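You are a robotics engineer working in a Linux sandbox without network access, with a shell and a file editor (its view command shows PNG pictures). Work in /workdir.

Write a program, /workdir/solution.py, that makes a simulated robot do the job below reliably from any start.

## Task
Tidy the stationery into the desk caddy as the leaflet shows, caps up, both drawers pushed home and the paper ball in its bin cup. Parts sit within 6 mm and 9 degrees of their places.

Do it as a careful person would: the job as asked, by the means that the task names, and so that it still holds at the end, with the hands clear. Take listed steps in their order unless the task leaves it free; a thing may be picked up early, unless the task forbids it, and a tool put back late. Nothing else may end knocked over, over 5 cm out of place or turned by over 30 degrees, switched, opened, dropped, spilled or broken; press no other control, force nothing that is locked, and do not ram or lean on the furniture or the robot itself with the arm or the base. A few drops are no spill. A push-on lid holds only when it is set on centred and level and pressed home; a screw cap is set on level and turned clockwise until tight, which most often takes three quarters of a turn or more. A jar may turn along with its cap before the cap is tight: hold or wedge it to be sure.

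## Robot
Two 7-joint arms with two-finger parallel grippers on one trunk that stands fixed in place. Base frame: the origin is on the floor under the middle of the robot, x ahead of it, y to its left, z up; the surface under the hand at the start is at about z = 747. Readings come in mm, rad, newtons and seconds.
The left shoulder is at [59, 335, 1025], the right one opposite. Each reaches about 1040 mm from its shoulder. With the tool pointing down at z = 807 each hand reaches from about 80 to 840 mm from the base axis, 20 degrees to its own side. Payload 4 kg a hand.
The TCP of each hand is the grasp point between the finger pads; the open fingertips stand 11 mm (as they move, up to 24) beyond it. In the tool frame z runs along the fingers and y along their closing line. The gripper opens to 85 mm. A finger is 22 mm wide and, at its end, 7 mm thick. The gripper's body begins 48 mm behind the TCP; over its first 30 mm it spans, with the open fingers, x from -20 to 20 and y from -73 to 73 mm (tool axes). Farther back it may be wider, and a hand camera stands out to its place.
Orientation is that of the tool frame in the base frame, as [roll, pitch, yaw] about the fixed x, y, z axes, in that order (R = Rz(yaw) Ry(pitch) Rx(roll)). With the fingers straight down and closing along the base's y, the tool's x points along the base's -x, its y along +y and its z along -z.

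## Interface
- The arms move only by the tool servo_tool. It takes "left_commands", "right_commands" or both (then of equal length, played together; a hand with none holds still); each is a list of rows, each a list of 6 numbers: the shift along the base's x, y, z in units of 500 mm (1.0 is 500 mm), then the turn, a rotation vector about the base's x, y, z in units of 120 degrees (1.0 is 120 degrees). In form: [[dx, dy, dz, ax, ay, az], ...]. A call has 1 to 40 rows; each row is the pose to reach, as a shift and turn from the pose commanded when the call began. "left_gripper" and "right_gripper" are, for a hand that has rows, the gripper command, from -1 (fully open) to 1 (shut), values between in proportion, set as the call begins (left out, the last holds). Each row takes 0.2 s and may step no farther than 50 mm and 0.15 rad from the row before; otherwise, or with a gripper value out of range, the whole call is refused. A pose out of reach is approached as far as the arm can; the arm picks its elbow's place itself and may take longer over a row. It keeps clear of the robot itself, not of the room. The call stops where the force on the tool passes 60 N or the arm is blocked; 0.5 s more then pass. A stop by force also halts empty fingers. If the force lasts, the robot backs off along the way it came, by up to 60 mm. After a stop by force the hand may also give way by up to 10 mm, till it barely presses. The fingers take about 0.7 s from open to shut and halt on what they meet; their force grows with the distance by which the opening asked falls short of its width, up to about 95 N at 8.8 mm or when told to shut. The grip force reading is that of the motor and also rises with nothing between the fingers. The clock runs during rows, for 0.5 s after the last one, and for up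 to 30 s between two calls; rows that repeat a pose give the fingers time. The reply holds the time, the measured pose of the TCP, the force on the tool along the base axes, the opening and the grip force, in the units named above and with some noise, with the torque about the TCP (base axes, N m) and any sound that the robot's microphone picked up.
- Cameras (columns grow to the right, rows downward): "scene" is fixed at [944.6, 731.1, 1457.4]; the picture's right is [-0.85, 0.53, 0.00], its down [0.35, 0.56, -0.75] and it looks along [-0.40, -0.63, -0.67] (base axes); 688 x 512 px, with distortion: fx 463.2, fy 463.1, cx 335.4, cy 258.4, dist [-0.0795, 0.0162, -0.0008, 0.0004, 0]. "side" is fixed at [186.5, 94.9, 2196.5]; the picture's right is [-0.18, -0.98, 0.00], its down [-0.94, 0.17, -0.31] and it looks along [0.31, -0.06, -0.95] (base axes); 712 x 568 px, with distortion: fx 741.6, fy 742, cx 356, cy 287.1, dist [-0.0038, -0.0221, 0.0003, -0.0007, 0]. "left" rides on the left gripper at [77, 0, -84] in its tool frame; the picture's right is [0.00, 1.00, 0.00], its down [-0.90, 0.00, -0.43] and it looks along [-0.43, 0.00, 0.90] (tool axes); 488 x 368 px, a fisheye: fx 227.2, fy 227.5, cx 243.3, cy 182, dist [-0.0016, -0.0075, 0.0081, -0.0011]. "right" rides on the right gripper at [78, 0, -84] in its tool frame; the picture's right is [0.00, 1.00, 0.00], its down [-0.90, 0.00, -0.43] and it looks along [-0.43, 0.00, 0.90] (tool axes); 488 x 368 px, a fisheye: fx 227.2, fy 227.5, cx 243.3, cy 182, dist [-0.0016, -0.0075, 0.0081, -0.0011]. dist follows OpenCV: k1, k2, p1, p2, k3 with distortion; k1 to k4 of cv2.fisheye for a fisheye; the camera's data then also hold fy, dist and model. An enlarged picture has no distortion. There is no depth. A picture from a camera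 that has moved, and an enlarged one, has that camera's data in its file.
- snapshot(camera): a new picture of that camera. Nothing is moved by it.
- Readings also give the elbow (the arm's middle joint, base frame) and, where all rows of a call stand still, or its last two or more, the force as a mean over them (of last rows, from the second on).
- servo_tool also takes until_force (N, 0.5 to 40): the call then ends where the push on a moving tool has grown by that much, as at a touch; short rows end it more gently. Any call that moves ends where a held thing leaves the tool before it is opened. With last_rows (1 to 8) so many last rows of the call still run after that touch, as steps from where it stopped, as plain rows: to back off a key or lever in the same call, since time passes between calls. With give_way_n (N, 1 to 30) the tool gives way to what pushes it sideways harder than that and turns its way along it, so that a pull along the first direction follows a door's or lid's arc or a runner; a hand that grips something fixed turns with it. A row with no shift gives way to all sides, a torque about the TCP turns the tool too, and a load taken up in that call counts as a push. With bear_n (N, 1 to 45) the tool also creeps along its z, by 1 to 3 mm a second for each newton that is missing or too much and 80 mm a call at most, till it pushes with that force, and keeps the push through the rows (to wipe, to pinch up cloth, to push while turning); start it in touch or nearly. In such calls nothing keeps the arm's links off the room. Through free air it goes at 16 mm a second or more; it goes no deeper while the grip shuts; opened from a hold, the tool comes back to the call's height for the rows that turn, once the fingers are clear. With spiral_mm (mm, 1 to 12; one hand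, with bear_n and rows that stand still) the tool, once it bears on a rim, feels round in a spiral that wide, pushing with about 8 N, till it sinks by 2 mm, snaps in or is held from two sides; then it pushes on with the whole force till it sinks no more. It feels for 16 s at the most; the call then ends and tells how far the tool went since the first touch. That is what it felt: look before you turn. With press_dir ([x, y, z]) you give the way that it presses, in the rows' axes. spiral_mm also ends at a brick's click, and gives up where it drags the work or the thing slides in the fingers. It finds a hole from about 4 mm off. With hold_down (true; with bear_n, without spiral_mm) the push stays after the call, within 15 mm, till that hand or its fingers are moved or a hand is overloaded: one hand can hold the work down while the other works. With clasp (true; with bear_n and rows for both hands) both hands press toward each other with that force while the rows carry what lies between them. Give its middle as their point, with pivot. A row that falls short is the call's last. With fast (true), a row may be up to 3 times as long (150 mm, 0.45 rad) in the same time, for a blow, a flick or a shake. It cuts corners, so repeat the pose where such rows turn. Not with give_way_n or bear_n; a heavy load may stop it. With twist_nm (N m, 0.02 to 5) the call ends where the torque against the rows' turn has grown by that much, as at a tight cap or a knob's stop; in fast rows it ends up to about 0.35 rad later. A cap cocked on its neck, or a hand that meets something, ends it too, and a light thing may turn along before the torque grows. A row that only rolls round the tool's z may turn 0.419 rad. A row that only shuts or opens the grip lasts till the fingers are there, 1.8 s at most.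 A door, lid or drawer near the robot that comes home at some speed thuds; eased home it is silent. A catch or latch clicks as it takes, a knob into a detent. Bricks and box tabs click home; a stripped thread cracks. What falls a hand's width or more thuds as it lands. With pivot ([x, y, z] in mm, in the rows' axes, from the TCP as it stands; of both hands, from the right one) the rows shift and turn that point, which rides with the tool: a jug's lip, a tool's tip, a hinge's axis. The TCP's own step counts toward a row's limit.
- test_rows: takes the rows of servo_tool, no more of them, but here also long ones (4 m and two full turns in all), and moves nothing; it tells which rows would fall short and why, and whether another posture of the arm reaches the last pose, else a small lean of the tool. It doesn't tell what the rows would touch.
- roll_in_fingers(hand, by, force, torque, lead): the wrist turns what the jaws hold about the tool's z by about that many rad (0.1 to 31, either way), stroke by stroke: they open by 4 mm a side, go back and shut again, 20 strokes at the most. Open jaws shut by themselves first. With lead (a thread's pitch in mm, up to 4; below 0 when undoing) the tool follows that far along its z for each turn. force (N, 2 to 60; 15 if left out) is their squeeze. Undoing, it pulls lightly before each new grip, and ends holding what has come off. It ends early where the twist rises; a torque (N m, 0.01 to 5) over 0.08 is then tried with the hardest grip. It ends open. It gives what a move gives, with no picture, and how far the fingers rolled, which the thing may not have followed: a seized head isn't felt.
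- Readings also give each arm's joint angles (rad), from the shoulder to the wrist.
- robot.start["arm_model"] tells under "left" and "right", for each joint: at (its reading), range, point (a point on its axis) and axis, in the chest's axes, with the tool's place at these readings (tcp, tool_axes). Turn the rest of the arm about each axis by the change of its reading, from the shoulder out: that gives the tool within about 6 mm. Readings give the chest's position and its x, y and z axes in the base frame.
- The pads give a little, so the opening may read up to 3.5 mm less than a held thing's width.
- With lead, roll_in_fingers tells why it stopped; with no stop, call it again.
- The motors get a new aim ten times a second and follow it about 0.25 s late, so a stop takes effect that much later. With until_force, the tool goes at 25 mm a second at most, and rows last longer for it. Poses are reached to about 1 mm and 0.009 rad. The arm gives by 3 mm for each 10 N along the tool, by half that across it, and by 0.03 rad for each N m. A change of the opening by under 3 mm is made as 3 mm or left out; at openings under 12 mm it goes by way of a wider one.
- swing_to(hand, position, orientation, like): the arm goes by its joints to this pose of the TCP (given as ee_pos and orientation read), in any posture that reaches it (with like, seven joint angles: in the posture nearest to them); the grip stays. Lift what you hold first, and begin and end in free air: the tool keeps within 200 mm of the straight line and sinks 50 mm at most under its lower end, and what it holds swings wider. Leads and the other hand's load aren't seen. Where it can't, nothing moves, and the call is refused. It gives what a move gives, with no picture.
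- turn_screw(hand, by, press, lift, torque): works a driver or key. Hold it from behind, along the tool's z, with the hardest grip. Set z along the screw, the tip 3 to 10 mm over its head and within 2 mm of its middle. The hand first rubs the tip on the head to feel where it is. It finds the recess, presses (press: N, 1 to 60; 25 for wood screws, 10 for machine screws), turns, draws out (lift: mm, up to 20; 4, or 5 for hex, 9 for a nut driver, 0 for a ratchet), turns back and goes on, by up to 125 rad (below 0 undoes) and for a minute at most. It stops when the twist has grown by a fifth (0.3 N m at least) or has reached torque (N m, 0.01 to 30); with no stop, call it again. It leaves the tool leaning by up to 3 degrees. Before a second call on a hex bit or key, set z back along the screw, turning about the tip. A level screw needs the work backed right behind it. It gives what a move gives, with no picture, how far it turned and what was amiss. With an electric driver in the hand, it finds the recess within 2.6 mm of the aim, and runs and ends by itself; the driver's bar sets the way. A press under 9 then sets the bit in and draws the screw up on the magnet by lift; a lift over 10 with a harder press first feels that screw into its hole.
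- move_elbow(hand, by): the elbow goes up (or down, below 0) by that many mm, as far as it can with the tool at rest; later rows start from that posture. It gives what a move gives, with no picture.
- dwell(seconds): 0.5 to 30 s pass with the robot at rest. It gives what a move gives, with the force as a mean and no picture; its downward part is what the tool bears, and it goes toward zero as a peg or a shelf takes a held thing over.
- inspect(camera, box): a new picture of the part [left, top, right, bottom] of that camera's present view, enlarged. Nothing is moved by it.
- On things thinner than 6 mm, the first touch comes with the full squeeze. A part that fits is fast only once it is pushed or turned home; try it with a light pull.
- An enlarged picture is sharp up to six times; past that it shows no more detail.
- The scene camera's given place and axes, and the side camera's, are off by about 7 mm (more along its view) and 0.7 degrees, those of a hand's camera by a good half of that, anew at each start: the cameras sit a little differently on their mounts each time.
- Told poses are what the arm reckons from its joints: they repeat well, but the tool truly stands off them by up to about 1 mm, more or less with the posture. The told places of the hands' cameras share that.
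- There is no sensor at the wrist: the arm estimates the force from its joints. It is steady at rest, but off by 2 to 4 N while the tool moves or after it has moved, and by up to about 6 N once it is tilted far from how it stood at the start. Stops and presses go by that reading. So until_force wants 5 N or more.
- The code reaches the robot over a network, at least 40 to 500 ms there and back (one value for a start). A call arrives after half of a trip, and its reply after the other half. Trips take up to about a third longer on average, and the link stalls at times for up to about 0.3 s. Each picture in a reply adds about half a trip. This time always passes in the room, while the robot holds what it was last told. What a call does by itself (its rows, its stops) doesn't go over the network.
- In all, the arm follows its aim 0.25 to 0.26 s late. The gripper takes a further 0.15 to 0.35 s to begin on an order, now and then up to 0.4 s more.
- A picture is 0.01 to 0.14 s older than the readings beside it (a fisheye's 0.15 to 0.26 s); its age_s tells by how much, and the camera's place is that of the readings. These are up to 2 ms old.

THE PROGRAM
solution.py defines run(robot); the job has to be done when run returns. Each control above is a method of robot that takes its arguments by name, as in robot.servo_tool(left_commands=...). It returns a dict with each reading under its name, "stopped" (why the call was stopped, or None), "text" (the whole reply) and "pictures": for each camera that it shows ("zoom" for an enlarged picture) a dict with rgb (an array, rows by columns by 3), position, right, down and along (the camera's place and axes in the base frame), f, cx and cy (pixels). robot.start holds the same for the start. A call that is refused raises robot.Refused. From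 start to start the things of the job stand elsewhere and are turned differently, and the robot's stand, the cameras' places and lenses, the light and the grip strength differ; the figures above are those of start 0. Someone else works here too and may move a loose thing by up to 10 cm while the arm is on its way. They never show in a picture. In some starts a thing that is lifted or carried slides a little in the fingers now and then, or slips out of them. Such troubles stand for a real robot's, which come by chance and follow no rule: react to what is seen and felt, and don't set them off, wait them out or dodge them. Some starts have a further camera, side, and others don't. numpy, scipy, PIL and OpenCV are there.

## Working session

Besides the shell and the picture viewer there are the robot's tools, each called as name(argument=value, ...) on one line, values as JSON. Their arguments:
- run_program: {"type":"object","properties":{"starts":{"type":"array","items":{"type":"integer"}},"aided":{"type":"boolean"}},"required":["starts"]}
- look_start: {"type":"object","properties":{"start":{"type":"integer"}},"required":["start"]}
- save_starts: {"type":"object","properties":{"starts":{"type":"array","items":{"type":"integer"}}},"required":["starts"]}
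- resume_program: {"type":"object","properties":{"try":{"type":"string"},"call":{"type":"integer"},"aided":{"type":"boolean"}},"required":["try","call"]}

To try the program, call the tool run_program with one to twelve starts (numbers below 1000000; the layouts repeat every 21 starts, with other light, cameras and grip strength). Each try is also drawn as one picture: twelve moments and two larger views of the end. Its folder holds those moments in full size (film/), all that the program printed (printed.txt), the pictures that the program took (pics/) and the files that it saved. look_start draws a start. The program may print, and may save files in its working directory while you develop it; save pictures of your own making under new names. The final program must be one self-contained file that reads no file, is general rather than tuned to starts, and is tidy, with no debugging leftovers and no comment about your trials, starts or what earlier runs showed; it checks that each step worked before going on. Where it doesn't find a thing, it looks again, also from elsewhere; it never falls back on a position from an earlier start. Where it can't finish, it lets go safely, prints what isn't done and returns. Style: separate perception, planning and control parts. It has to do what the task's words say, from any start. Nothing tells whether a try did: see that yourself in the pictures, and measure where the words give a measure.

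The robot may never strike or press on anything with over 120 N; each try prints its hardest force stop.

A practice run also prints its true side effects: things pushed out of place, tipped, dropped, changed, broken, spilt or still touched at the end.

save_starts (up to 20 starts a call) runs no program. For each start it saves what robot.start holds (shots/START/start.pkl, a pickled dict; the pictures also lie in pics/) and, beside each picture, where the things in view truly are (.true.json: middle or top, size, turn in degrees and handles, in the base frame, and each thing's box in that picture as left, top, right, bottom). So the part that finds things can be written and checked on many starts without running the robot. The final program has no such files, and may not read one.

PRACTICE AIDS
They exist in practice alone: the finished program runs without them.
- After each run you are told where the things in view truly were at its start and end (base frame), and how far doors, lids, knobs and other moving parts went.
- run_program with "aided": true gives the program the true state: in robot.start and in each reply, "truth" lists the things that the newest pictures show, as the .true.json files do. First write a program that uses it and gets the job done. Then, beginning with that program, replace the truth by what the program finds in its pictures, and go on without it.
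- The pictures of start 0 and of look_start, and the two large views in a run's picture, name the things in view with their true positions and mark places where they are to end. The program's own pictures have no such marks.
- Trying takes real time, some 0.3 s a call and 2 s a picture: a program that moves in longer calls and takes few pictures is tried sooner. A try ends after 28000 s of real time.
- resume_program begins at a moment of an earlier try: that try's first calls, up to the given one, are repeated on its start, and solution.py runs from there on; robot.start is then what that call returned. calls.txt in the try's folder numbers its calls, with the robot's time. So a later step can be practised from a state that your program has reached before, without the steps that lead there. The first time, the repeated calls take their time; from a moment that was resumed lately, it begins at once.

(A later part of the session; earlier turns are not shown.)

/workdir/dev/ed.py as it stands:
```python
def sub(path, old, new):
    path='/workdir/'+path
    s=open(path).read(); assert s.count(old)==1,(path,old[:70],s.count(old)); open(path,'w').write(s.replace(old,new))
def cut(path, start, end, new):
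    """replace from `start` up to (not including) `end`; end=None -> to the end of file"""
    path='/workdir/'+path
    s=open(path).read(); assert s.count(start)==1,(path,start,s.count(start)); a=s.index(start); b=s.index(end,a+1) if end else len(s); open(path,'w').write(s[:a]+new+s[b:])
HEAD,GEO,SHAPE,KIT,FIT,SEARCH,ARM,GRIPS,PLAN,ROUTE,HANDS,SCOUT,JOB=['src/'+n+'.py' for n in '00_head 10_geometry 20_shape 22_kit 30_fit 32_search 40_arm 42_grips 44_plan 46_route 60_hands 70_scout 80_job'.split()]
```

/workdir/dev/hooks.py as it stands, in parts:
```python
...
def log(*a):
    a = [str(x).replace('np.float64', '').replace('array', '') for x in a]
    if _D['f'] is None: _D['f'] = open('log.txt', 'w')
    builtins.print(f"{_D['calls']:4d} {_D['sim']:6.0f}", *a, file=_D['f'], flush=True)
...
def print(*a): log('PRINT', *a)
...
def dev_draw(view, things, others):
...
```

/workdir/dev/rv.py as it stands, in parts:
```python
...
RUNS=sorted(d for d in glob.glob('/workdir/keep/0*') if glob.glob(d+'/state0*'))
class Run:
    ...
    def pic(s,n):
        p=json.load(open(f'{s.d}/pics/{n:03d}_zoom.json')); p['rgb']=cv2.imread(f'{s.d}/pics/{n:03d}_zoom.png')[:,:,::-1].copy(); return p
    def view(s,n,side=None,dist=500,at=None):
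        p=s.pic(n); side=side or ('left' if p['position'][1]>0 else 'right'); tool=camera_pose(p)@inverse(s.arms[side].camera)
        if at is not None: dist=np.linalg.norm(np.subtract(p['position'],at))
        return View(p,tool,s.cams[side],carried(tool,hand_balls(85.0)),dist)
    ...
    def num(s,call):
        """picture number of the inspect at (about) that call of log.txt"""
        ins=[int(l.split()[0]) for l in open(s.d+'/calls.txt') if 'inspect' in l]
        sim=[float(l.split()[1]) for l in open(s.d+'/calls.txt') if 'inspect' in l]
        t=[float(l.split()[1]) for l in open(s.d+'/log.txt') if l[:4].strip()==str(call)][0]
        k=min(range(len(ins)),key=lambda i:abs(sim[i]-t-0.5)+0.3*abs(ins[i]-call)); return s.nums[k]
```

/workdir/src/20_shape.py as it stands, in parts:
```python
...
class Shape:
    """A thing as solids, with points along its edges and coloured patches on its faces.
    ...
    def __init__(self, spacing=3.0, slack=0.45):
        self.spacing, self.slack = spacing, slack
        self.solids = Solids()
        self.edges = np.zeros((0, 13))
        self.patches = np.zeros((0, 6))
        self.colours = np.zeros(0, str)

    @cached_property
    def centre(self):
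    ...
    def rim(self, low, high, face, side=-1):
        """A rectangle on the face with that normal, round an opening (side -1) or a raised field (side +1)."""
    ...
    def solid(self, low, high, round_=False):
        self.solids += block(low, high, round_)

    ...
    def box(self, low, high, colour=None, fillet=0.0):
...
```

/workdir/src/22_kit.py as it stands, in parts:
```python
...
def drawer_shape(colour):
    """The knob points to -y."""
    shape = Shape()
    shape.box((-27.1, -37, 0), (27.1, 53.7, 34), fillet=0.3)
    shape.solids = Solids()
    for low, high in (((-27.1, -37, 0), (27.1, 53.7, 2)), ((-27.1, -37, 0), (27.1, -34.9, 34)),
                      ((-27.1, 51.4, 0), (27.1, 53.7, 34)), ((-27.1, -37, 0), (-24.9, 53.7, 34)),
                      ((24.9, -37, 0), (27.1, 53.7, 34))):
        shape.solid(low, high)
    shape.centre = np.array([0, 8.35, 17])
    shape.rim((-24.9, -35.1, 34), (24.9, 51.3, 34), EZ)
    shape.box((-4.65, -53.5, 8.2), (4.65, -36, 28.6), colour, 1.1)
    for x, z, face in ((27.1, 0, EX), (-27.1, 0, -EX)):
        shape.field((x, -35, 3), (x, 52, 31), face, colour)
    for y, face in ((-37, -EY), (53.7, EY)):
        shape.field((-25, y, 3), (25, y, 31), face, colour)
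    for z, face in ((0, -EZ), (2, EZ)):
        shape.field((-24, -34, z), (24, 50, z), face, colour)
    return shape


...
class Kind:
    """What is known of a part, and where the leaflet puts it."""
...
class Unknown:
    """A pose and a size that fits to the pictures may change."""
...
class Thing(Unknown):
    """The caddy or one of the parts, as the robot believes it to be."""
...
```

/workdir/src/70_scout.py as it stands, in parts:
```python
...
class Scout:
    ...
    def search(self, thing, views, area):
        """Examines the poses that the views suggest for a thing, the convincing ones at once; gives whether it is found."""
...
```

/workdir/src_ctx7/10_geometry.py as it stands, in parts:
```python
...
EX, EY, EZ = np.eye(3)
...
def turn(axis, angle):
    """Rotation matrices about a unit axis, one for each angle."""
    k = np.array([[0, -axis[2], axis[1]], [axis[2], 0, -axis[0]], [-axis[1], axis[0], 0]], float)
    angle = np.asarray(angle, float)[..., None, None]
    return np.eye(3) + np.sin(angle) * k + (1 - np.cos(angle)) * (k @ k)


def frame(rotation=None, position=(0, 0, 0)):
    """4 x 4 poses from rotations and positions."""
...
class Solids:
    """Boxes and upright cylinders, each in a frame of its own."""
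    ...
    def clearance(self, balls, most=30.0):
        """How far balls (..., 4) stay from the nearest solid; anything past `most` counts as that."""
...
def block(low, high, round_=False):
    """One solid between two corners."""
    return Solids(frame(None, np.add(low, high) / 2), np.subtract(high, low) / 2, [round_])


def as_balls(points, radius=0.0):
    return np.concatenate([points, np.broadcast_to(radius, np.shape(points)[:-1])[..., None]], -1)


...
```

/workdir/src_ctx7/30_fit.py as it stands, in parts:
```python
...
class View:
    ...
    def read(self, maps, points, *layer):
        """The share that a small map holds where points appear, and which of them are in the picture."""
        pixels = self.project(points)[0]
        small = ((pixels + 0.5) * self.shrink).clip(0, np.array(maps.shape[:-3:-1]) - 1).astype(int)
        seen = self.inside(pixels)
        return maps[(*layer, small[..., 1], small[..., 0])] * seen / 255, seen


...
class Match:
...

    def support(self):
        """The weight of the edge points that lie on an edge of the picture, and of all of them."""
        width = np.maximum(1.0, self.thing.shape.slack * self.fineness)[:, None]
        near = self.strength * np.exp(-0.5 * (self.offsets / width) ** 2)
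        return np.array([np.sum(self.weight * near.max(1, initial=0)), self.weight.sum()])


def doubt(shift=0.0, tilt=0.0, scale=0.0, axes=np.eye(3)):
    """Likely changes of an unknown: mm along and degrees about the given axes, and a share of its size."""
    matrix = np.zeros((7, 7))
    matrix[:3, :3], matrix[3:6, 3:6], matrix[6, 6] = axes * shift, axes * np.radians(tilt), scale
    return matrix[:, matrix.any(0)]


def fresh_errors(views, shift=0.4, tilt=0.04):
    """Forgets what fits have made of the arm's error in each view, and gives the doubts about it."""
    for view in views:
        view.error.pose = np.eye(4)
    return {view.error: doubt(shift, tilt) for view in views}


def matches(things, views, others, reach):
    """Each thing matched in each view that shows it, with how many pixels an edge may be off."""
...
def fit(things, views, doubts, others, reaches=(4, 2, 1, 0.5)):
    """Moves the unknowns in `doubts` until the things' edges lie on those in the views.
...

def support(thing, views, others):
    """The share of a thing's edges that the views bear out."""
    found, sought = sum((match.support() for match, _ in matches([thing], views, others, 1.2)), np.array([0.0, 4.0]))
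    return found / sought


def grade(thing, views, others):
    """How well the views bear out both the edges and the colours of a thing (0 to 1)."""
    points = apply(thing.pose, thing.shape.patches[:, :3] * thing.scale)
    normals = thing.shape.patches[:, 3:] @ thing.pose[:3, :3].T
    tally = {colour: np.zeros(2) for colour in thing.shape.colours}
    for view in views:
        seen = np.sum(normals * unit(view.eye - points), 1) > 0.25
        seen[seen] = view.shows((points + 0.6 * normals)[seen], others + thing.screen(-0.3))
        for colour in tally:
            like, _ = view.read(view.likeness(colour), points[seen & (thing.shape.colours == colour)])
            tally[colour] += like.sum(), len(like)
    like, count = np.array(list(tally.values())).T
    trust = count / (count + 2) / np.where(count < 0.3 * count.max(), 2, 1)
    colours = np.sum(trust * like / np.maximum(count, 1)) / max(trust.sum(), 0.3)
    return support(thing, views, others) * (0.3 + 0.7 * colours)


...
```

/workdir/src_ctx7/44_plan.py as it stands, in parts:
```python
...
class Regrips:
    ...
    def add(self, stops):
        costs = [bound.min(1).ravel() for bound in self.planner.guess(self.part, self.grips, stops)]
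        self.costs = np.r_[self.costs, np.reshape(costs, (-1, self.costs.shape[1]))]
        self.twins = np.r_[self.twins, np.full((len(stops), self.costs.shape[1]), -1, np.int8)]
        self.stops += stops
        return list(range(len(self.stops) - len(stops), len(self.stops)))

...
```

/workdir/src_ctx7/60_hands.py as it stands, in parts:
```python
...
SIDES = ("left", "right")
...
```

```bash
cd /workdir && grep -h "examine paste stick False" keep/02[5-7]*/log.txt keep/031*/log.txt | cut -c1-170; python3 -c "
import cv2,numpy as np,glob
ims=[cv2.imread(glob.glob(f'keep/{a}/v{b}_examine.jpg')[0])[:488,:976] for a,b in (('031_start92','0345'),('025_start73','1234'),('026_start81','0845'),('031_start86','0710'))]
cv2.imwrite('my/a.png',np.vstack([np.hstack(ims[:2]),np.hstack(ims[2:])]))"
```

```text
 601    933 examine paste stick False [(0.84)] | err [ 0.33 -0.39 -0.08] dyaw -112 tilt 0
 643   1021 examine paste stick False [(0.86)] | err [-0.09 -0.21 -0.26] dyaw -52 tilt 0
4555   8804 examine paste stick False [(0.24)] | err [-1.01 -4.67  6.2 ] dyaw -101 tilt 0
4568   8826 examine paste stick False [(0.07)] | err [15.42  1.76  6.78] dyaw -88 tilt 0
4573   8832 examine paste stick False [(0.18)] | err [ 1.17 -5.76  7.05] dyaw -94 tilt 0
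4624   8905 examine paste stick False [(0.41)] | err [ 9.91 -5.06  6.09] dyaw -101 tilt 0
4628   8912 examine paste stick False [(0.2)] | err [ 8.82 -4.44  5.88] dyaw -116 tilt 0
4637   8929 examine paste stick False [(0.16), (0.14), (0.12), (0.11), (0.11), (0.11)] | err [ 84.56 714.74 -30.14] dyaw 99 tilt 0
4692   9014 examine paste stick False [(0.24)] | err [13.35 -4.96  5.73] dyaw -100 tilt 0
4700   9030 examine paste stick False [(0.13), (0.12), (0.12), (0.12), (0.11), (0.11)] | err [ 86.25 705.53 -29.96] dyaw 99 tilt 0
4702   9030 examine paste stick False [(0.12), (0.12), (0.12), (0.12), (0.11), (0.11)] | err [ 88.08 697.89 -29.07] dyaw -81 tilt 0
4756   9114 examine paste stick False [(0.21)] | err [13.67 -5.27  6.34] dyaw -100 tilt 0
4764   9130 examine paste stick False [(0.12), (0.12), (0.12), (0.12), (0.11), (0.1)] | err [ 87.93 698.13 -29.35] dyaw -81 tilt 0
4766   9130 examine paste stick False [(0.13), (0.12), (0.12), (0.12), (0.12), (0.11)] | err [ 87.9  697.22 -28.98] dyaw 99 tilt 0
4820   9215 examine paste stick False [(0.21)] | err [13.7  -5.31  6.66] dyaw -97 tilt 0
4828   9230 examine paste stick False [(0.12), (0.12), (0.12), (0.11), (0.11), (0.1)] | err [ 86.31 705.15 -30.  ] dyaw 99 tilt 0
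4882   9314 examine paste stick False [(0.2)] | err [14.1  -5.49  7.2 ] dyaw -98 tilt 0
4890   9330 examine paste stick False [(0.13), (0.12), (0.12), (0.12), (0.11), (0.11)] | err [ 86.48 703.94 -29.83] dyaw 99 tilt 0
4892   9330 examine paste stick False [(0.12), (0.11), (0.11), (0.1), (0.1), (0.06)] | err [ 87.68 697.83 -29.04] dyaw 99 tilt 0
4946   9415 examine paste stick False [(0.22)] | err [13.56 -4.99  5.99] dyaw -99 tilt 0
4954   9430 examine paste stick False [(0.13), (0.12), (0.12), (0.11), (0.11), (0.08)] | err [ 86.25 705.84 -30.26] dyaw 99 tilt 0
4956   9430 examine paste stick False [(0.12), (0.12), (0.12), (0.11), (0.11), (0.11)] | err [ 88.04 698.27 -29.3 ] dyaw -81 tilt 0
5012   9521 examine paste stick False [(0.23)] | err [13.06 -4.73  5.7 ] dyaw -98 tilt 0
5020   9536 examine paste stick False [(0.11), (0.11), (0.09), (0.08), (0.06), (0.06)] | err [ 91.38 687.52 -29.74] dyaw -81 tilt 0
5022   9536 examine paste stick False [(0.11), (0.11), (0.08), (0.07), (0.07), (0.06)] | err [ 91.37 686.33 -28.96] dyaw 99 tilt 0
12327  22808 examine paste stick False [(0.33), (0.3), (0.28), (0.22), (0.22), (0.15)] | err [10.77 -7.67 -1.05] dyaw 179 tilt 90
12332  22816 examine paste stick False [(0.38), (0.36), (0.33), (0.32), (0.32), (0.26)] | err [ 9.55 -7.18 -2.57] dyaw 179 tilt 90
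12337  22826 examine paste stick False [(0.34), (0.31), (0.3), (0.27), (0.26), (0.26)] | err [ 8.76 -7.14 -3.33] dyaw 179 tilt 90
12346  22842 examine paste stick False [(0.57), (0.49), (0.45), (0.4), (0.34), (0.22)] | err [ 0.9  -8.81  5.13] dyaw 179 tilt 90
12398  22934 examine paste stick False [(0.11), (0.09), (0.09), (0.08), (0.07), (0.07)] | err [13.03  8.92  4.  ] dyaw -180 tilt 90
12400  22934 examine paste stick False [(0.14), (0.13), (0.12), (0.11), (0.1), (0.08)] | err [10.13 -5.3   3.65] dyaw -0 tilt 90
12402  22934 examine paste stick False [(0.1)] | err [  5.4  -16.67  41.65] dyaw 9 tilt 90
12404  22934 examine paste stick False [(0.03)] | err [12.3  35.95 41.35] dyaw 11 tilt 90
12451  23009 examine paste stick False [(0.11), (0.11), (0.11), (0.1), (0.09), (0.09)] | err [ 5.84 -3.7   4.74] dyaw 179 tilt 90
12460  23028 examine paste stick False [(0.14), (0.12), (0.11), (0.1), (0.1), (0.08)] | err [12.13  9.65  7.27] dyaw -5 tilt 90
12470  23049 examine paste stick False [(0.16), (0.14), (0.12), (0.11), (0.1), (0.1)] | err [11.15 -5.14  6.99] dyaw 180 tilt 90
12475  23058 examine paste stick False [(0.02)] | err [ 2.74  8.96 41.64] dyaw 13 tilt 90
12524  23138 examine paste stick False [(0.11), (0.11), (0.1), (0.1), (0.09), (0.08)] | err [ 8.96 10.34  4.2 ] dyaw -1 tilt 90
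12532  23154 examine paste stick False [(0.12), (0.11), (0.09), (0.09), (0.08), (0.07)] | err [10.9   8.57  5.25] dyaw -5 tilt 90
12543  23178 examine paste stick False [(0.08), (0.07), (0.07), (0.06), (0.06), (0.06)] | err [ 80.93 466.93   6.67] dyaw 29 tilt 90
12553  23197 examine paste stick False [(0.27), (0.26), (0.16), (0.15), (0.14), (0.12)] | err [11.62 -2.    3.09] dyaw -1 tilt 90
12600  23270 examine paste stick False [(0.1), (0.1), (0.1), (0.09), (0.08), (0.08)] | err [8.25 0.22 5.1 ] dyaw 1 tilt 90
12604  23275 examine paste stick False [(0.04)] | err [ -9.35 -16.59  41.52] dyaw 11 tilt 90
12613  23292 examine paste stick False [(0.15), (0.14), (0.11), (0.11), (0.11), (0.08)] | err [12.83  8.82  6.3 ] dyaw -3 tilt 90
12619  23303 examine paste stick False [(0.02)] | err [ 0.9   7.01 41.41] dyaw 11 tilt 90
12669  23384 examine paste stick False [(0.13), (0.12), (0.12), (0.1), (0.07), (0.06)] | err [8.73 0.55 3.69] dyaw 3 tilt 90
12678  23402 examine paste stick False [(0.14), (0.13), (0.12), (0.1), (0.1), (0.09)] | err [12.7   8.93  6.52] dyaw -4 tilt 90
12688  23423 examine paste stick False [(0.18), (0.18), (0.15), (0.14), (0.13), (0.12)] | err [11.49 -2.86  7.35] dyaw -1 tilt 90
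12694  23433 examine paste stick False [(0.02)] | err [ 0.8   8.67 41.38] dyaw 11 tilt 90
12743  23512 examine paste stick False [(0.12), (0.12), (0.1), (0.08), (0.08), (0.06)] | err [8.19 0.73 3.72] dyaw -176 tilt 90
12752  23530 examine paste stick False [(0.14), (0.13), (0.11), (0.1), (0.1), (0.09)] | err [12.74  9.61  6.56] dyaw -4 tilt 90
12763  23554 examine paste stick False [(0.08), (0.07), (0.07), (0.07), (0.06), (0.06)] | err [ 81.07 467.6    6.54] dyaw 29 tilt 90
12773  23574 examine paste stick False [(0.03)] | err [ 3.98  8.61 41.54] dyaw 11 tilt 90
 474    727 examine paste stick False [(0.69)] | err [ 1.04  1.67 -0.87] dyaw -174 tilt 0
 658   1218 examine paste stick False [(0.62)] | err [-0.12  0.61  0.59] dyaw -59 tilt 0
 698   1195 examine paste stick False [(0.68)] | err [-1.04  0.62  0.61] dyaw -8 tilt 0
 536    834 examine paste stick False [(0.61)] | err [-3.17  1.25  1.36] dyaw -100 tilt 0
 606    948 examine paste stick False [(0.79)] | err [-0.43  0.28 -0.94] dyaw 177 tilt 0
 802   1506 examine paste stick False [(0.71)] | err [-0.54  2.25  0.56] dyaw 135 tilt 0
 845   1578 examine paste stick False [(0.66), (0.61), (0.6), (0.39), (0.37), (0.23)] | err [-0.21  2.41  0.49] dyaw 180 tilt 90
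 590    861 examine paste stick False [(0.75)] | err [ 0.64 -0.86 -0.18] dyaw -52 tilt 0
 661   1201 examine paste stick False [(0.7)] | err [0.11 0.1  0.46] dyaw 86 tilt 0
 667   1039 examine paste stick False [(0.81)] | err [ 0.24 -0.53 -0.06] dyaw -69 tilt 0
1428   1850 examine paste stick False [(0.88)] 0 | err [ 0.    0.53 -1.05] dyaw 132 tilt 0
 591    958 examine paste stick False [(0.77)] 0 | err [-0.01  0.55 -0.62] dyaw 155 tilt 0
 670   1058 examine paste stick False [(0.87)] 0 | err [-1.1  -0.56 -0.18] dyaw -69 tilt 0
 710   1138 examine paste stick False [(0.68), (0.64), (0.57), (0.53), (0.51), (0.31)] 37 | err [-0.72 -1.76 -0.75] dyaw 61 tilt 38
  91    212 examine paste stick False [(0.75)] 0 | err [ 0.53  0.57 -0.98] dyaw -57 tilt 0
 442    858 examine paste stick False [(0.77)] 0 | err [-0.38  1.04  0.14] dyaw 88 tilt 0
 235    414 examine paste stick False [(0.76)] 0 | err [-1.04  0.23  0.24] dyaw 127 tilt 0
 826   1312 examine paste stick False [(0.85)] 0 | err [-0.93 -0.4   0.32] dyaw -115 tilt 0
 289    543 examine paste stick False [(0.71)] 0 | err [ 0.33 -0.01 -1.25] dyaw 22 tilt 0
 321    612 examine paste stick False [(0.38), (0.36), (0.32), (0.27), (0.26), (0.1)] 2 | err [  1.58  -0.53 -10.75] dyaw 92 tilt 0
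 325    620 examine paste stick False [(0.34), (0.33), (0.31), (0.16), (0.16), (0.14)] 2 | err [  0.28  -0.21 -10.54] dyaw 93 tilt 0
 328    626 examine paste stick False [(0.43), (0.41), (0.41), (0.32), (0.31), (0.26)] 1 | err [  0.14  -0.11 -10.17] dyaw 99 tilt 0
 333    635 examine paste stick False [(0.32), (0.23), (0.22), (0.19), (0.18), (0.12)] 15 | err [8.53 0.32 2.57] dyaw 1 tilt 0
 339    650 examine paste stick False [(0.34), (0.24), (0.23), (0.12), (0.11), (0.09)] 10 | err [ 6.85  0.61 -0.25] dyaw 0 tilt 0
 343    660 examine paste stick False [(0.34), (0.25), (0.25), (0.25), (0.24), (0.2)] 7 | err [ 4.75  0.58 -1.39] dyaw 1 tilt 0
 345    660 examine paste stick False [(0.58), (0.52), (0.26), (0.03), (0.02), (0.0)] 0 | err [-0.24 -0.77 -7.33] dyaw 95 tilt 0Traceback (most recent call last):
  File "<string>", line 3, in <module>
    ims=[cv2.imread(glob.glob(f'keep/{a}/v{b}_examine.jpg')[0])[:488,:976] for a,b in (('031_start92','0345'),('025_start73','1234'),('026_start81','0845'),('031_start86','0710'))]
                    ~~~~~~~~~~~~~~~~~~~~~~~~~~~~~~~~~~~~~~~^^^
IndexError: list index out of range
```

View /workdir/my/a.png

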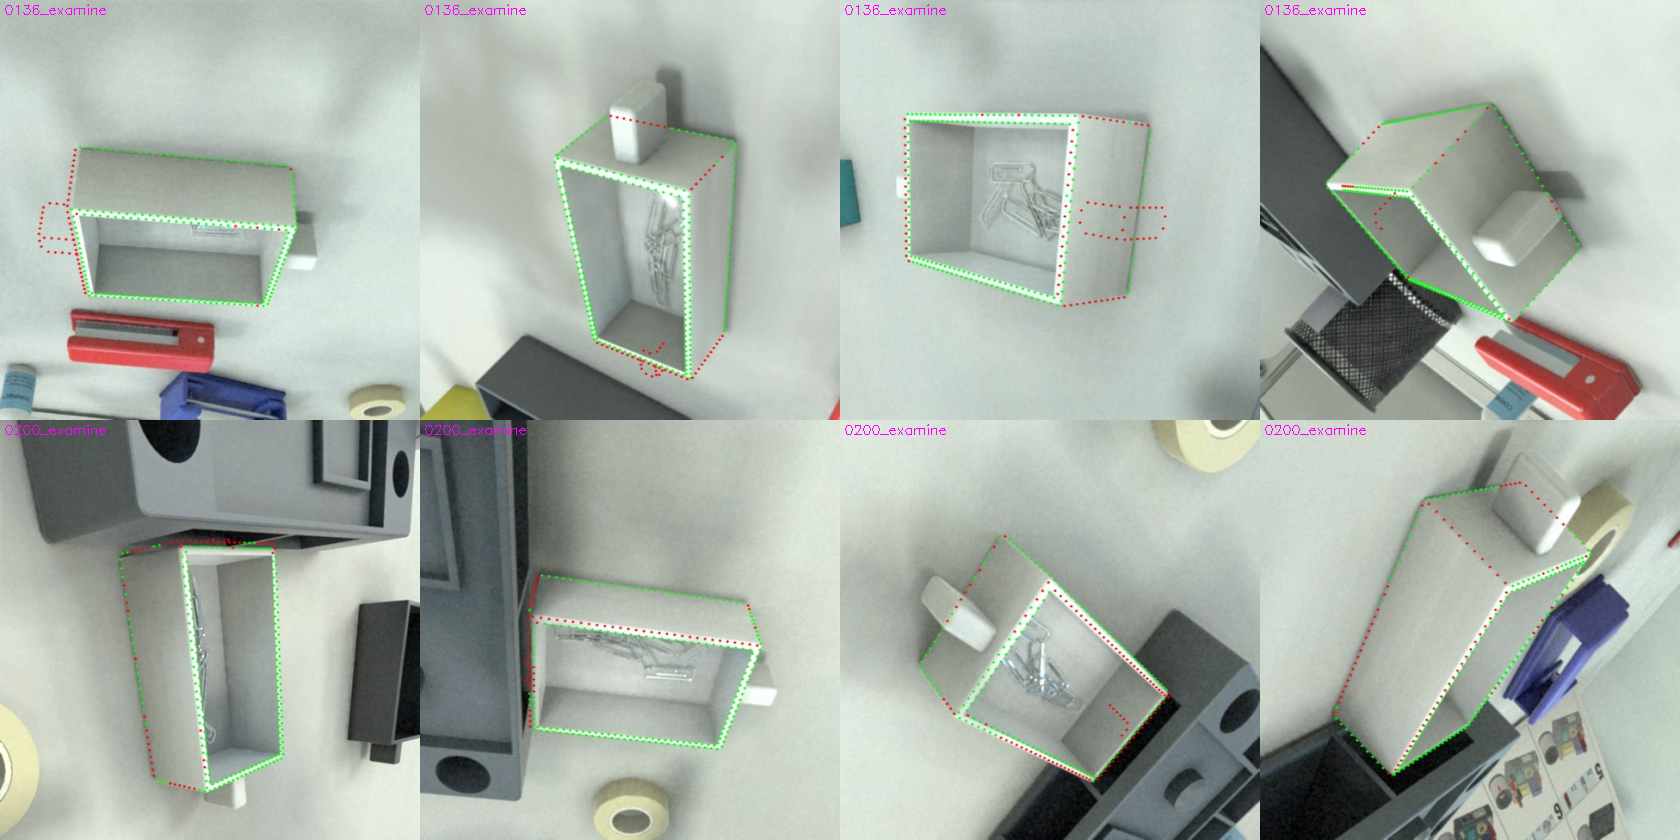

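```bash
cd /workdir && python3 -c "
import cv2,numpy as np,glob
ims=[cv2.imread(glob.glob(f'keep/{a}/v{b}_examine.jpg')[0])[:488,:976] for a,b in (('031_start92','0345'),('031_start92','0321'),('026_start81','0845'),('031_start86','0710'))]
cv2.imwrite('my/a.png',cv2.resize(np.vstack([np.hstack(ims[:2]),np.hstack(ims[2:])]),None,fx=.8,fy=.8))"; grep -h "search  paste" keep/031_start92/log.txt | cut -c1-200
```

```text
 313    585 search  paste stick [((0.56), ([631., -77., 792.]), 0)] 
 313    585 search  paste stick [((0.21), ([622., -50., 758.]), 90), ((0.13), ([663., -62., 758.]), 90), ((0.12), ([613., -75., 758.]), 90)] 
 313    585 search  paste stick [((0.68), ([636., -83., 782.]), 8), ((0.63), ([645., -76., 797.]), 13), ((0.62), ([636., -83., 785.]), 171)] 
 313    585 search  paste stick [] 
 313    585 search  paste stick [] 
 313    585 search  paste stick [((0.54), ([631., -77., 798.]), 0)] Traceback (most recent call last):
  File "<string>", line 3, in <module>
    ims=[cv2.imread(glob.glob(f'keep/{a}/v{b}_examine.jpg')[0])[:488,:976] for a,b in (('031_start92','0345'),('031_start92','0321'),('026_start81','0845'),('031_start86','0710'))]
                    ~~~~~~~~~~~~~~~~~~~~~~~~~~~~~~~~~~~~~~~^^^
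IndexError: list index out of range
```

View /workdir/my/a.png

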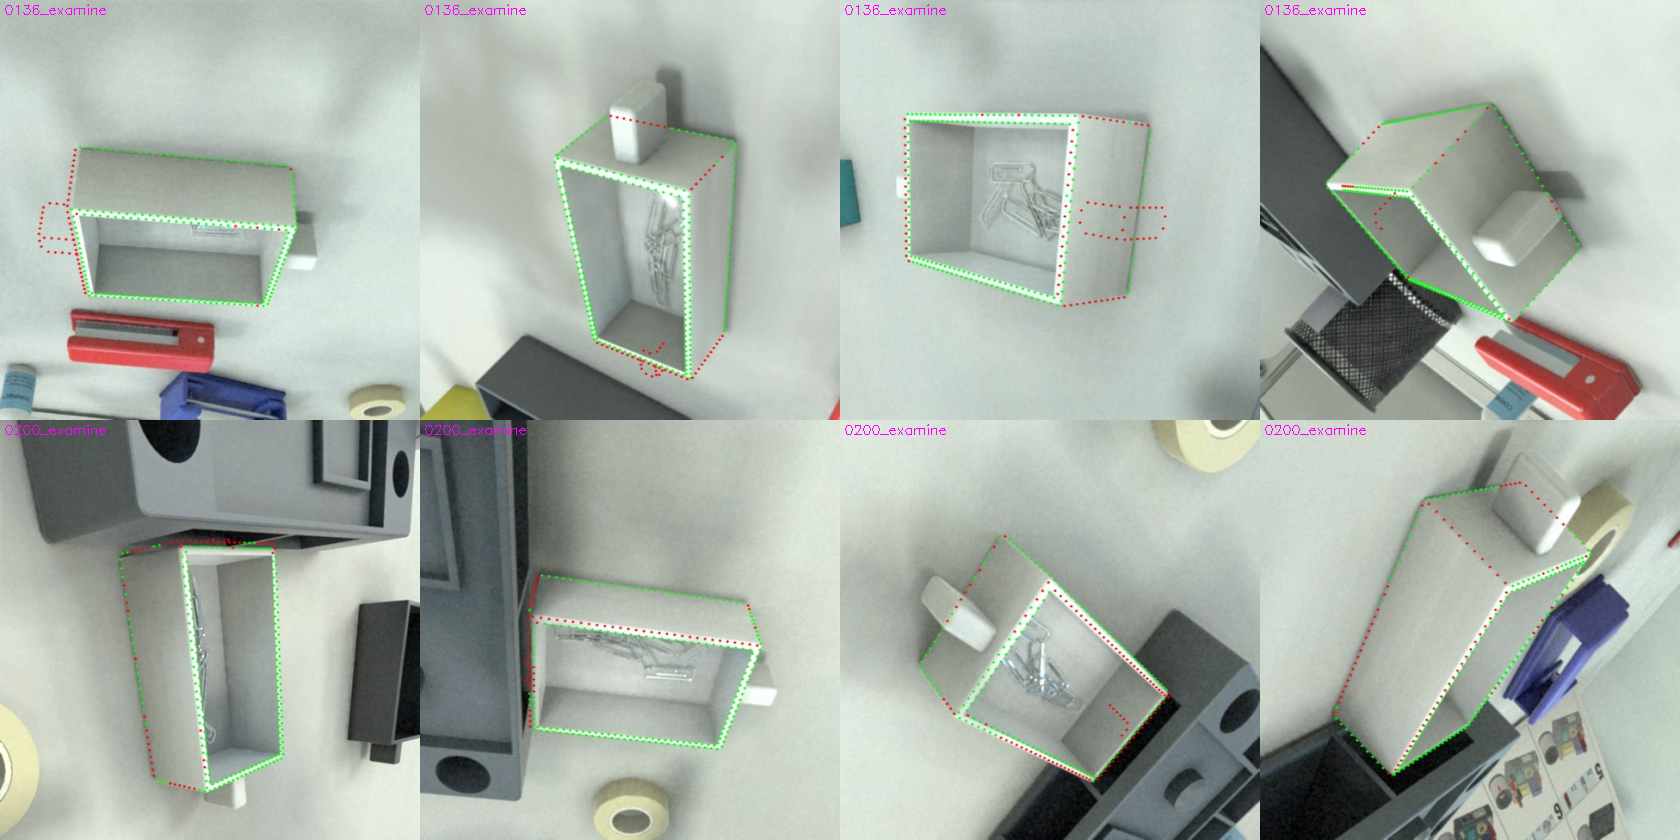

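```bash
cd /workdir && cat > dev/two.py <<'EOF'
"""two.py run:call ... -> my/a.png with the first two views of the nearest overlay at/after that call"""
import cv2,numpy as np,glob,sys,os
ims=[]
for a in sys.argv[1:]:
    r,c=a.split(':'); r=r.replace('_','_start') if 'start' not in r else r
    f=[f for f in sorted(glob.glob(f'/workdir/keep/{r}/v*.jpg')) if int(os.path.basename(f)[1:5])>=int(c)][0]; print(f)
    im=np.zeros((488,976,3),np.uint8); x=cv2.imread(f)[:488,:976]; im[:,:x.shape[1]]=x; ims.append(im)
if len(ims)%2 and len(ims)>1: ims.append(0*ims[0])
cv2.imwrite('/workdir/my/a.png',cv2.resize(np.vstack([np.hstack(ims[i:i+2]) for i in range(0,len(ims),2)]),None,fx=.72,fy=.72,interpolation=cv2.INTER_AREA))
EOF
rm my/a.png; python3 dev/two.py 031_92:345 031_92:321 026_81:845 031_86:710
```

```text
/workdir/keep/031_start92/v0345_examine.jpg
/workdir/keep/031_start92/v0328_examine.jpg
/workdir/keep/026_start81/v0845_examine.jpg
/workdir/keep/031_start86/v0710_examine.jpg
```

View /workdir/my/a.png

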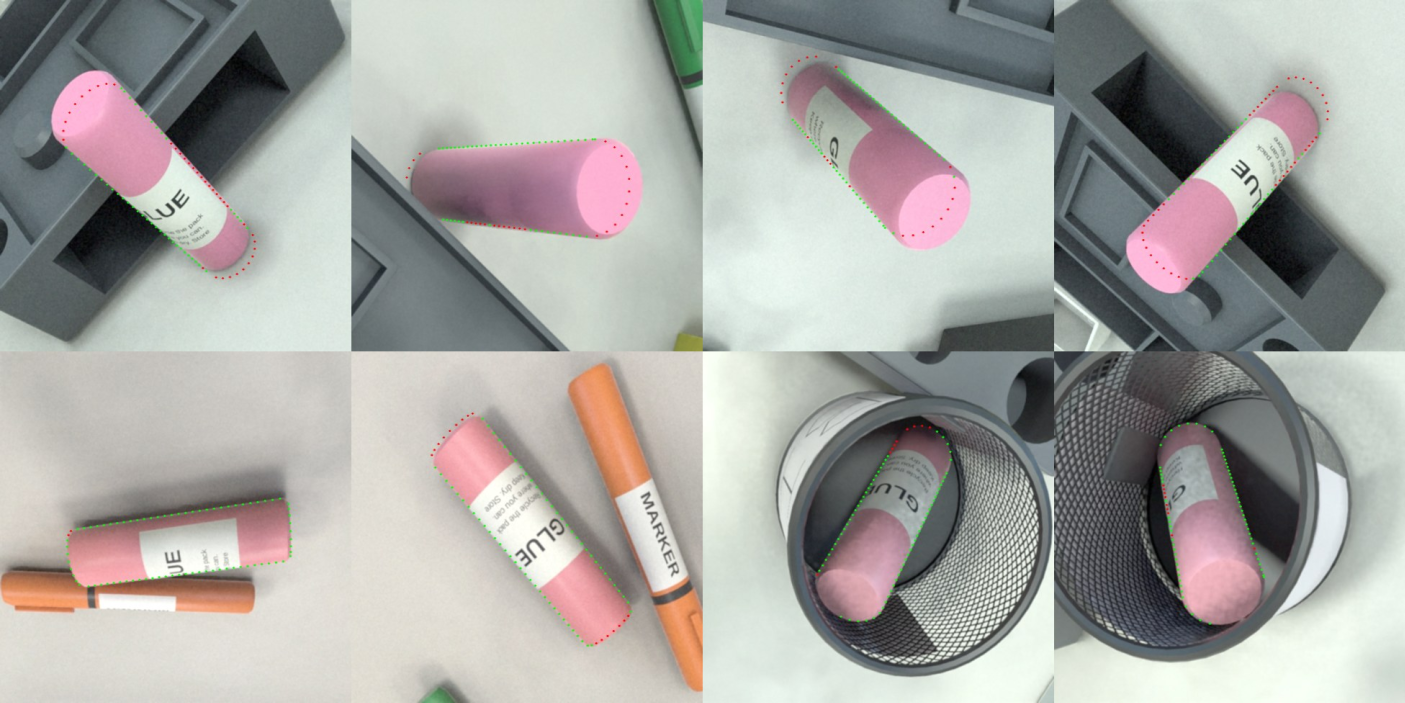

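```bash
cd /workdir && cat > /tmp/e.py <<'EOF'
exec(open('/workdir/dev/ed.py').read())
sub(SHAPE, '''        self.colours = np.zeros(0, str)
''', '''        self.colours = np.zeros(0, str)
        self.telltale = None    # solids round the few edges that show which way round it is
''')
sub(FIT, '''    def support(self):
        """The weight of the edge points that lie on an edge of the picture, and of all of them."""
        width = np.maximum(1.0, self.thing.shape.slack * self.fineness)[:, None]
        near = self.strength * np.exp(-0.5 * (self.offsets / width) ** 2)
        return np.array([np.sum(self.weight * near.max(1, initial=0)), self.weight.sum()])
''', '''    def support(self, zone=None):
        """The weight of the edge points that lie on an edge of the picture, and of all of them."""
        width = np.maximum(1.0, self.thing.shape.slack * self.fineness)[:, None]
        near = self.strength * np.exp(-0.5 * (self.offsets / width) ** 2)
        weight = self.weight * (zone.clearance(as_balls(self.points)) < 0 if zone else 1)
        return np.array([np.sum(weight * near.max(1, initial=0)), weight.sum()])
''')
sub(FIT, '''def support(thing, views, others):
    """The share of a thing's edges that the views bear out."""
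    found, sought = sum((match.support() for match, _ in matches([thing], views, others, 1.2)), np.array([0.0, 4.0]))
''', '''def support(thing, views, others, zone=None):
    """The share of a thing's edges, or of those in a zone of it, that the views bear out."""
    found, sought = sum((match.support(zone) for match, _ in matches([thing], views, others, 1.2)), np.array([0.0, 4.0]))
''')
sub(FIT, '''    return support(thing, views, others) * (0.3 + 0.7 * colours)
''', '''    edges = support(thing, views, others)
    if thing.shape.telltale:
        edges *= 0.7 + 0.5 * support(thing, views, others, thing.shape.telltale)
    return edges * (0.3 + 0.7 * colours)
''')
sub(KIT, '''    for x, z, face in ((27.1, 0, EX), (-27.1, 0, -EX)):
''', '''    shape.telltale = block((-9, -60, 0), (9, -39, 34))
    for x, face in ((27.1, EX), (-27.1, -EX)):
''')
EOF
python3 /tmp/e.py; cat dev/lib.py | head -12; cat >> dev/rv.py <<'EOF'
def examined(R, names, things=None):
    """(call, true thing, last two views) of the first examine of each named part"""
    pos={}; done=set()
    for l in open(R.d+'/log.txt'):
        m=re.search(r'swing (\w) \[(.*?)\]',l) or re.search(r'line  (\w) \d+ \[.*?\] \[(.*?)\]',l)
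        if m: pos[m[1]]=np.array(m[2].split(),float)
        m=re.match(r' *(\d+) +\d+ examine (.*?) (True|False)',l)
        if not m or m[2] in done or m[2] not in R.true or not any(n in m[2] for n in names): continue
        done.add(m[2]); t=R.true[m[2]]; k=R.nums.index(R.num(int(m[1]))); views=[]
        for n in R.nums[k-1:k+1]:
            c=[R.view(n,s,at=t.middle) for s in SIDES]; p=np.array(R.pic(n)['position'])
            dd=[abs(np.linalg.norm(pos[s[0]]-p)-114) for s in SIDES]
            views.append(c[int(np.argmin(dd))] if min(dd)<4 else c)
        if isinstance(views[1],list): continue
        if isinstance(views[0],list): views[0]=views[0][SIDES.index(views[1].camera.side)]
        for v in views: v.error=Unknown()
        yield int(m[1]),t,views
EOF
cat > dev/t_knob.py <<'EOF'
exec(open('/workdir/dev/rv.py').read())
exec(open('/workdir/dev/hooks.py').read().split('def dev_draw')[1].split('def dev_show')[0].join(['def dev_draw','']))
rows={}; ims=[]
for d in RUNS:
    if d.split('/')[-1][:3] in('029','030'): continue
    R=Run(d)
    for call,t,views in examined(R,['drawer']):
        row=[]
        for flip in (0,1):
            p=frame(turn(EZ,np.pi),t.middle*(2,2,0))@t.pose if flip else t.pose
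            g=Thing(t.kind,p,t.scale); fit([g],views,{g:doubt((5,5,.7),(.2,.2,6))}|fresh_errors(views),Solids())
            row+=[support(g,views,Solids()),support(g,views,Solids(),g.shape.telltale),grade(g,views,Solids())]
            if not flip and len(ims)<8 and row[0]>.4 and 'grey' in t.kind.name: ims+=[dev_draw(v,[g],Solids()) for v in views]
        if row[0]>.4: rows.setdefault(t.kind.name,[]).append(row+[row[2]-row[5]])
for k,v in rows.items():
    print(k,len(v)); print(np.percentile(v,[0,10,50,90,100],axis=0).T.round(2))
cv2.imwrite('/workdir/my/a.png',cv2.resize(np.vstack([np.hstack(ims[:4]),np.hstack(ims[4:8])]),None,fx=.9,fy=.9))
EOF
rm my/a.png; OMP_NUM_THREADS=1 python3 dev/t_knob.py
```

```text
import sys,glob,pickle,os,time
sys.path.insert(0,'/workdir/dev')
_parts=sorted(glob.glob('/workdir/src/*.py'))
for _p in _parts: exec(compile(open(_p).read(),_p,'exec'))
np.set_printoptions(precision=2,suppress=True,linewidth=170)
def draw(view,things,others=Solids(),k=1,gain=True):
    im=view.image[:,:,::-1].copy()
    if gain: im=255*(im/np.percentile(im,99.5)).clip(0,1)**0.7
    im=cv2.resize(im.astype(np.uint8),None,fx=k,fy=k,interpolation=cv2.INTER_CUBIC)
    for t in things:
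        m=Match(t,view,sum((u.solids(1.0) for u in things if u is not t),others),3)
        if not len(m.points): continue
black drawer 26
[[0.58 0.62 0.68 0.74 0.77]
 [0.   0.53 0.72 0.8  0.84]
 [0.22 0.6  0.66 0.76 0.79]
 [0.53 0.56 0.62 0.67 0.68]
 [0.01 0.03 0.05 0.09 0.1 ]
 [0.17 0.37 0.41 0.45 0.46]
 [0.05 0.19 0.26 0.31 0.33]]
grey drawer 25
[[0.61 0.64 0.69 0.73 0.79]
 [0.18 0.31 0.52 0.67 0.72]
 [0.54 0.57 0.66 0.73 0.79]
 [0.57 0.59 0.63 0.69 0.73]
 [0.02 0.02 0.04 0.07 0.08]
 [0.4  0.42 0.45 0.5  0.54]
 [0.1  0.14 0.2  0.27 0.29]]
```

View /workdir/my/a.png

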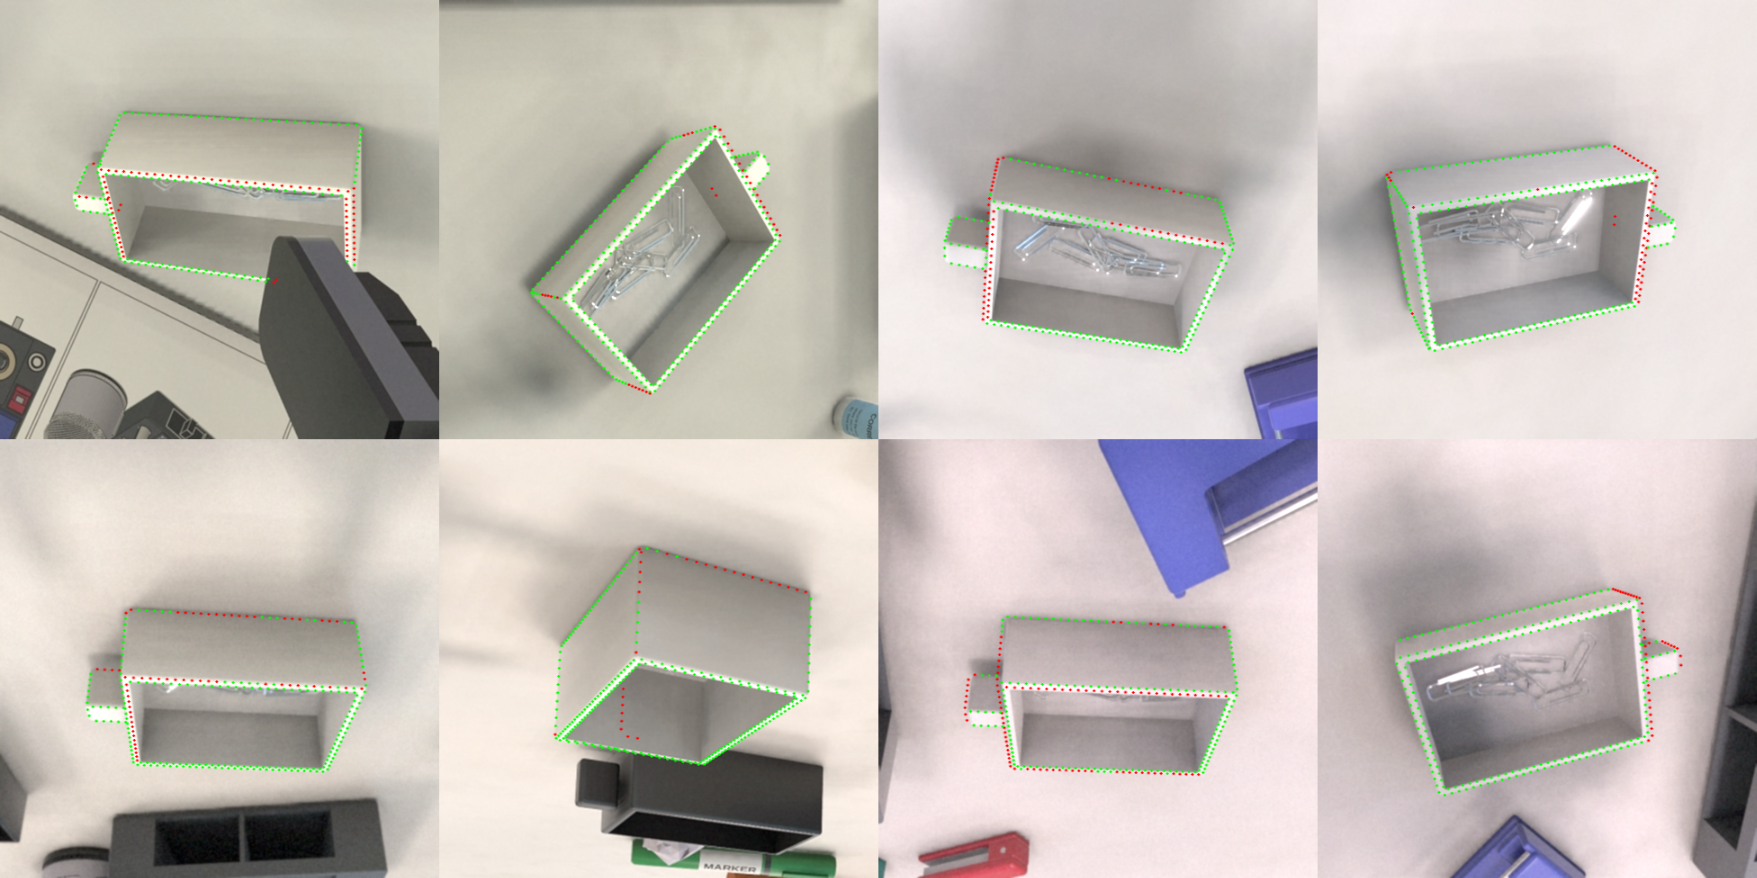

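```bash
cd /workdir && cat > dev/t_dims.py <<'EOF'
exec(open('/workdir/dev/rv.py').read())
def mk(p):
    s=Shape(); x,y0,y1,h,ix,iy0,iy1,kx,ky,kz0,kz1,kf,f=p
    s.box((-x,y0,0),(x,y1,h),fillet=f); s.solids=Solids()
    for lo,hi in (((-x,y0,0),(x,y1,2)),((-x,y0,0),(x,iy0,h)),((-x,iy1,0),(x,y1,h)),((-x,y0,0),(-ix,y1,h)),((ix,y0,0),(x,y1,h))): s.solid(lo,hi)
    s.rim((-ix,iy0,h),(ix,iy1,h),EZ); s.box((-kx,ky,kz0),(kx,y0,kz1),None,kf); return Kind('d',s)
data=[]
for d in RUNS:
    if d.split('/')[-1][:3] in('029','030'): continue
    for call,t,views in examined(Run(d),['drawer']):
        g=Thing(t.kind,t.pose,t.scale); fit([g],views,{g:doubt((5,5,.7),(.2,.2,6))}|fresh_errors(views),Solids())
        if support(g,views,Solids())>.55: data.append((g,views,[v.error.pose for v in views]))
def score(p):
    k=mk(p); out=[]
    for t,views,E in data:
        g=Thing(k,t.pose,t.scale); e=fresh_errors(views)
        for v,x in zip(views,E): v.error.pose=x
        fit([g],views,{g:doubt((1,1,.7),(.2,.2,1))}|e,Solids(),(1,.5)); out.append(support(g,views,Solids()))
    return np.mean(out)
p=np.array([27.1,-37,53.7,34,24.9,-35.1,51.3,4.65,-53.5,8.2,28.6,1.1,.3]); best=score(p); print(len(data),best)
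for step in (.5,.25,.15):
    for i in range(11):
        if i==2: continue
        for sg in (1,-1):
            moved=False
            while True:
                q=p.copy(); q[i]+=sg*step; s=score(q)
                if s<=best+2e-4: break
                p,best,moved=q,s,True
            if moved: break
    print(p,best,flush=True)
EOF
OMP_NUM_THREADS=1 timeout 570 python3 dev/t_dims.py
```

```text
51 0.6938903305419493
[ 27.1  -35.5   53.7   34.    24.9  -35.6   51.3    4.65 -53.     8.2   28.6    1.1    0.3 ] 0.7531294822929487
[ 27.1  -36.    53.7   34.    24.9  -35.6   51.05   4.65 -53.     8.2   28.35   1.1    0.3 ] 0.7626230192667408
[ 27.25 -36.    53.7   33.85  24.9  -35.75  51.2    4.65 -53.15   8.2   28.35   1.1    0.3 ] 0.7670350721279803
```

```bash
cd /workdir && python3 - <<'EOF' > /tmp/t.py
s=open('/workdir/dev/t_dims.py').read().split('p=np.array([27.1')[0]
print(s+'''
p=np.array([27.15,-37,53.7,33.9,24.9,-35.1,51.25,4.65,-53.1,8.2,28.4,1.1,.3])
for y in np.arange(-38.8,-34.7,.4):
    q=p.copy(); q[1]=y; q[5]=y+2.35; print(round(y,1),round(score(q),3),flush=True)
''')
EOF
OMP_NUM_THREADS=1 timeout 570 python3 /tmp/t.py; grep -n "def pushes" -A14 src/42_grips.py
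```

```text
-38.8 0.673
-38.4 0.69
-38.0 0.697
-37.6 0.688
-37.2 0.693
-36.8 0.713
-36.4 0.742
-36.0 0.766
-35.6 0.771
-35.2 0.754
-34.8 0.713
65:def pushes(drawer):
66-    """Tool poses, in a drawer's frame, at which the shut fingers just touch the end of its knob."""
67-    solids = drawer.shape.solids.placed(np.eye(4), drawer.scale)
68-    choices = grid(np.arange(0, 360, 30), (0, 15, 22, 30, 45, 60), np.arange(0, 360, 30), (16, 27))
69-    choices = choices[(choices[:, 1] > 0) | (choices[:, 0] == 0)]
70-    axes = Rotation.from_euler("ZYZ", choices[:, :3], degrees=True).as_matrix() @ turn(EX, np.pi)
71-    pads = (choices[:, 3:] * EZ - 90 * EY) * drawer.scale
72-    tools = frame(axes, pads - (fingertip(0) - 6) * axes[:, :, 2])[axes[:, 1, 2] > -0.4]
73-    balls = hand_balls(0.0)
74-    for _ in range(8):
75-        clearances = solids.clearance(carried(tools, balls))
76-        tools = shifted(tools, clearances.min(-1)[:, None] * EY)
77-    touching = np.take_along_axis(carried(tools, balls), clearances.argmin(-1)[:, None, None], 1)[:, 0]
78-    on_knob = (np.abs(touching[:, 0]) < 4.5) & (touching[:, 1] < -52 * drawer.scale)
79-    return tools[(clearances.min(-1) < 0.2) & on_knob]
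```

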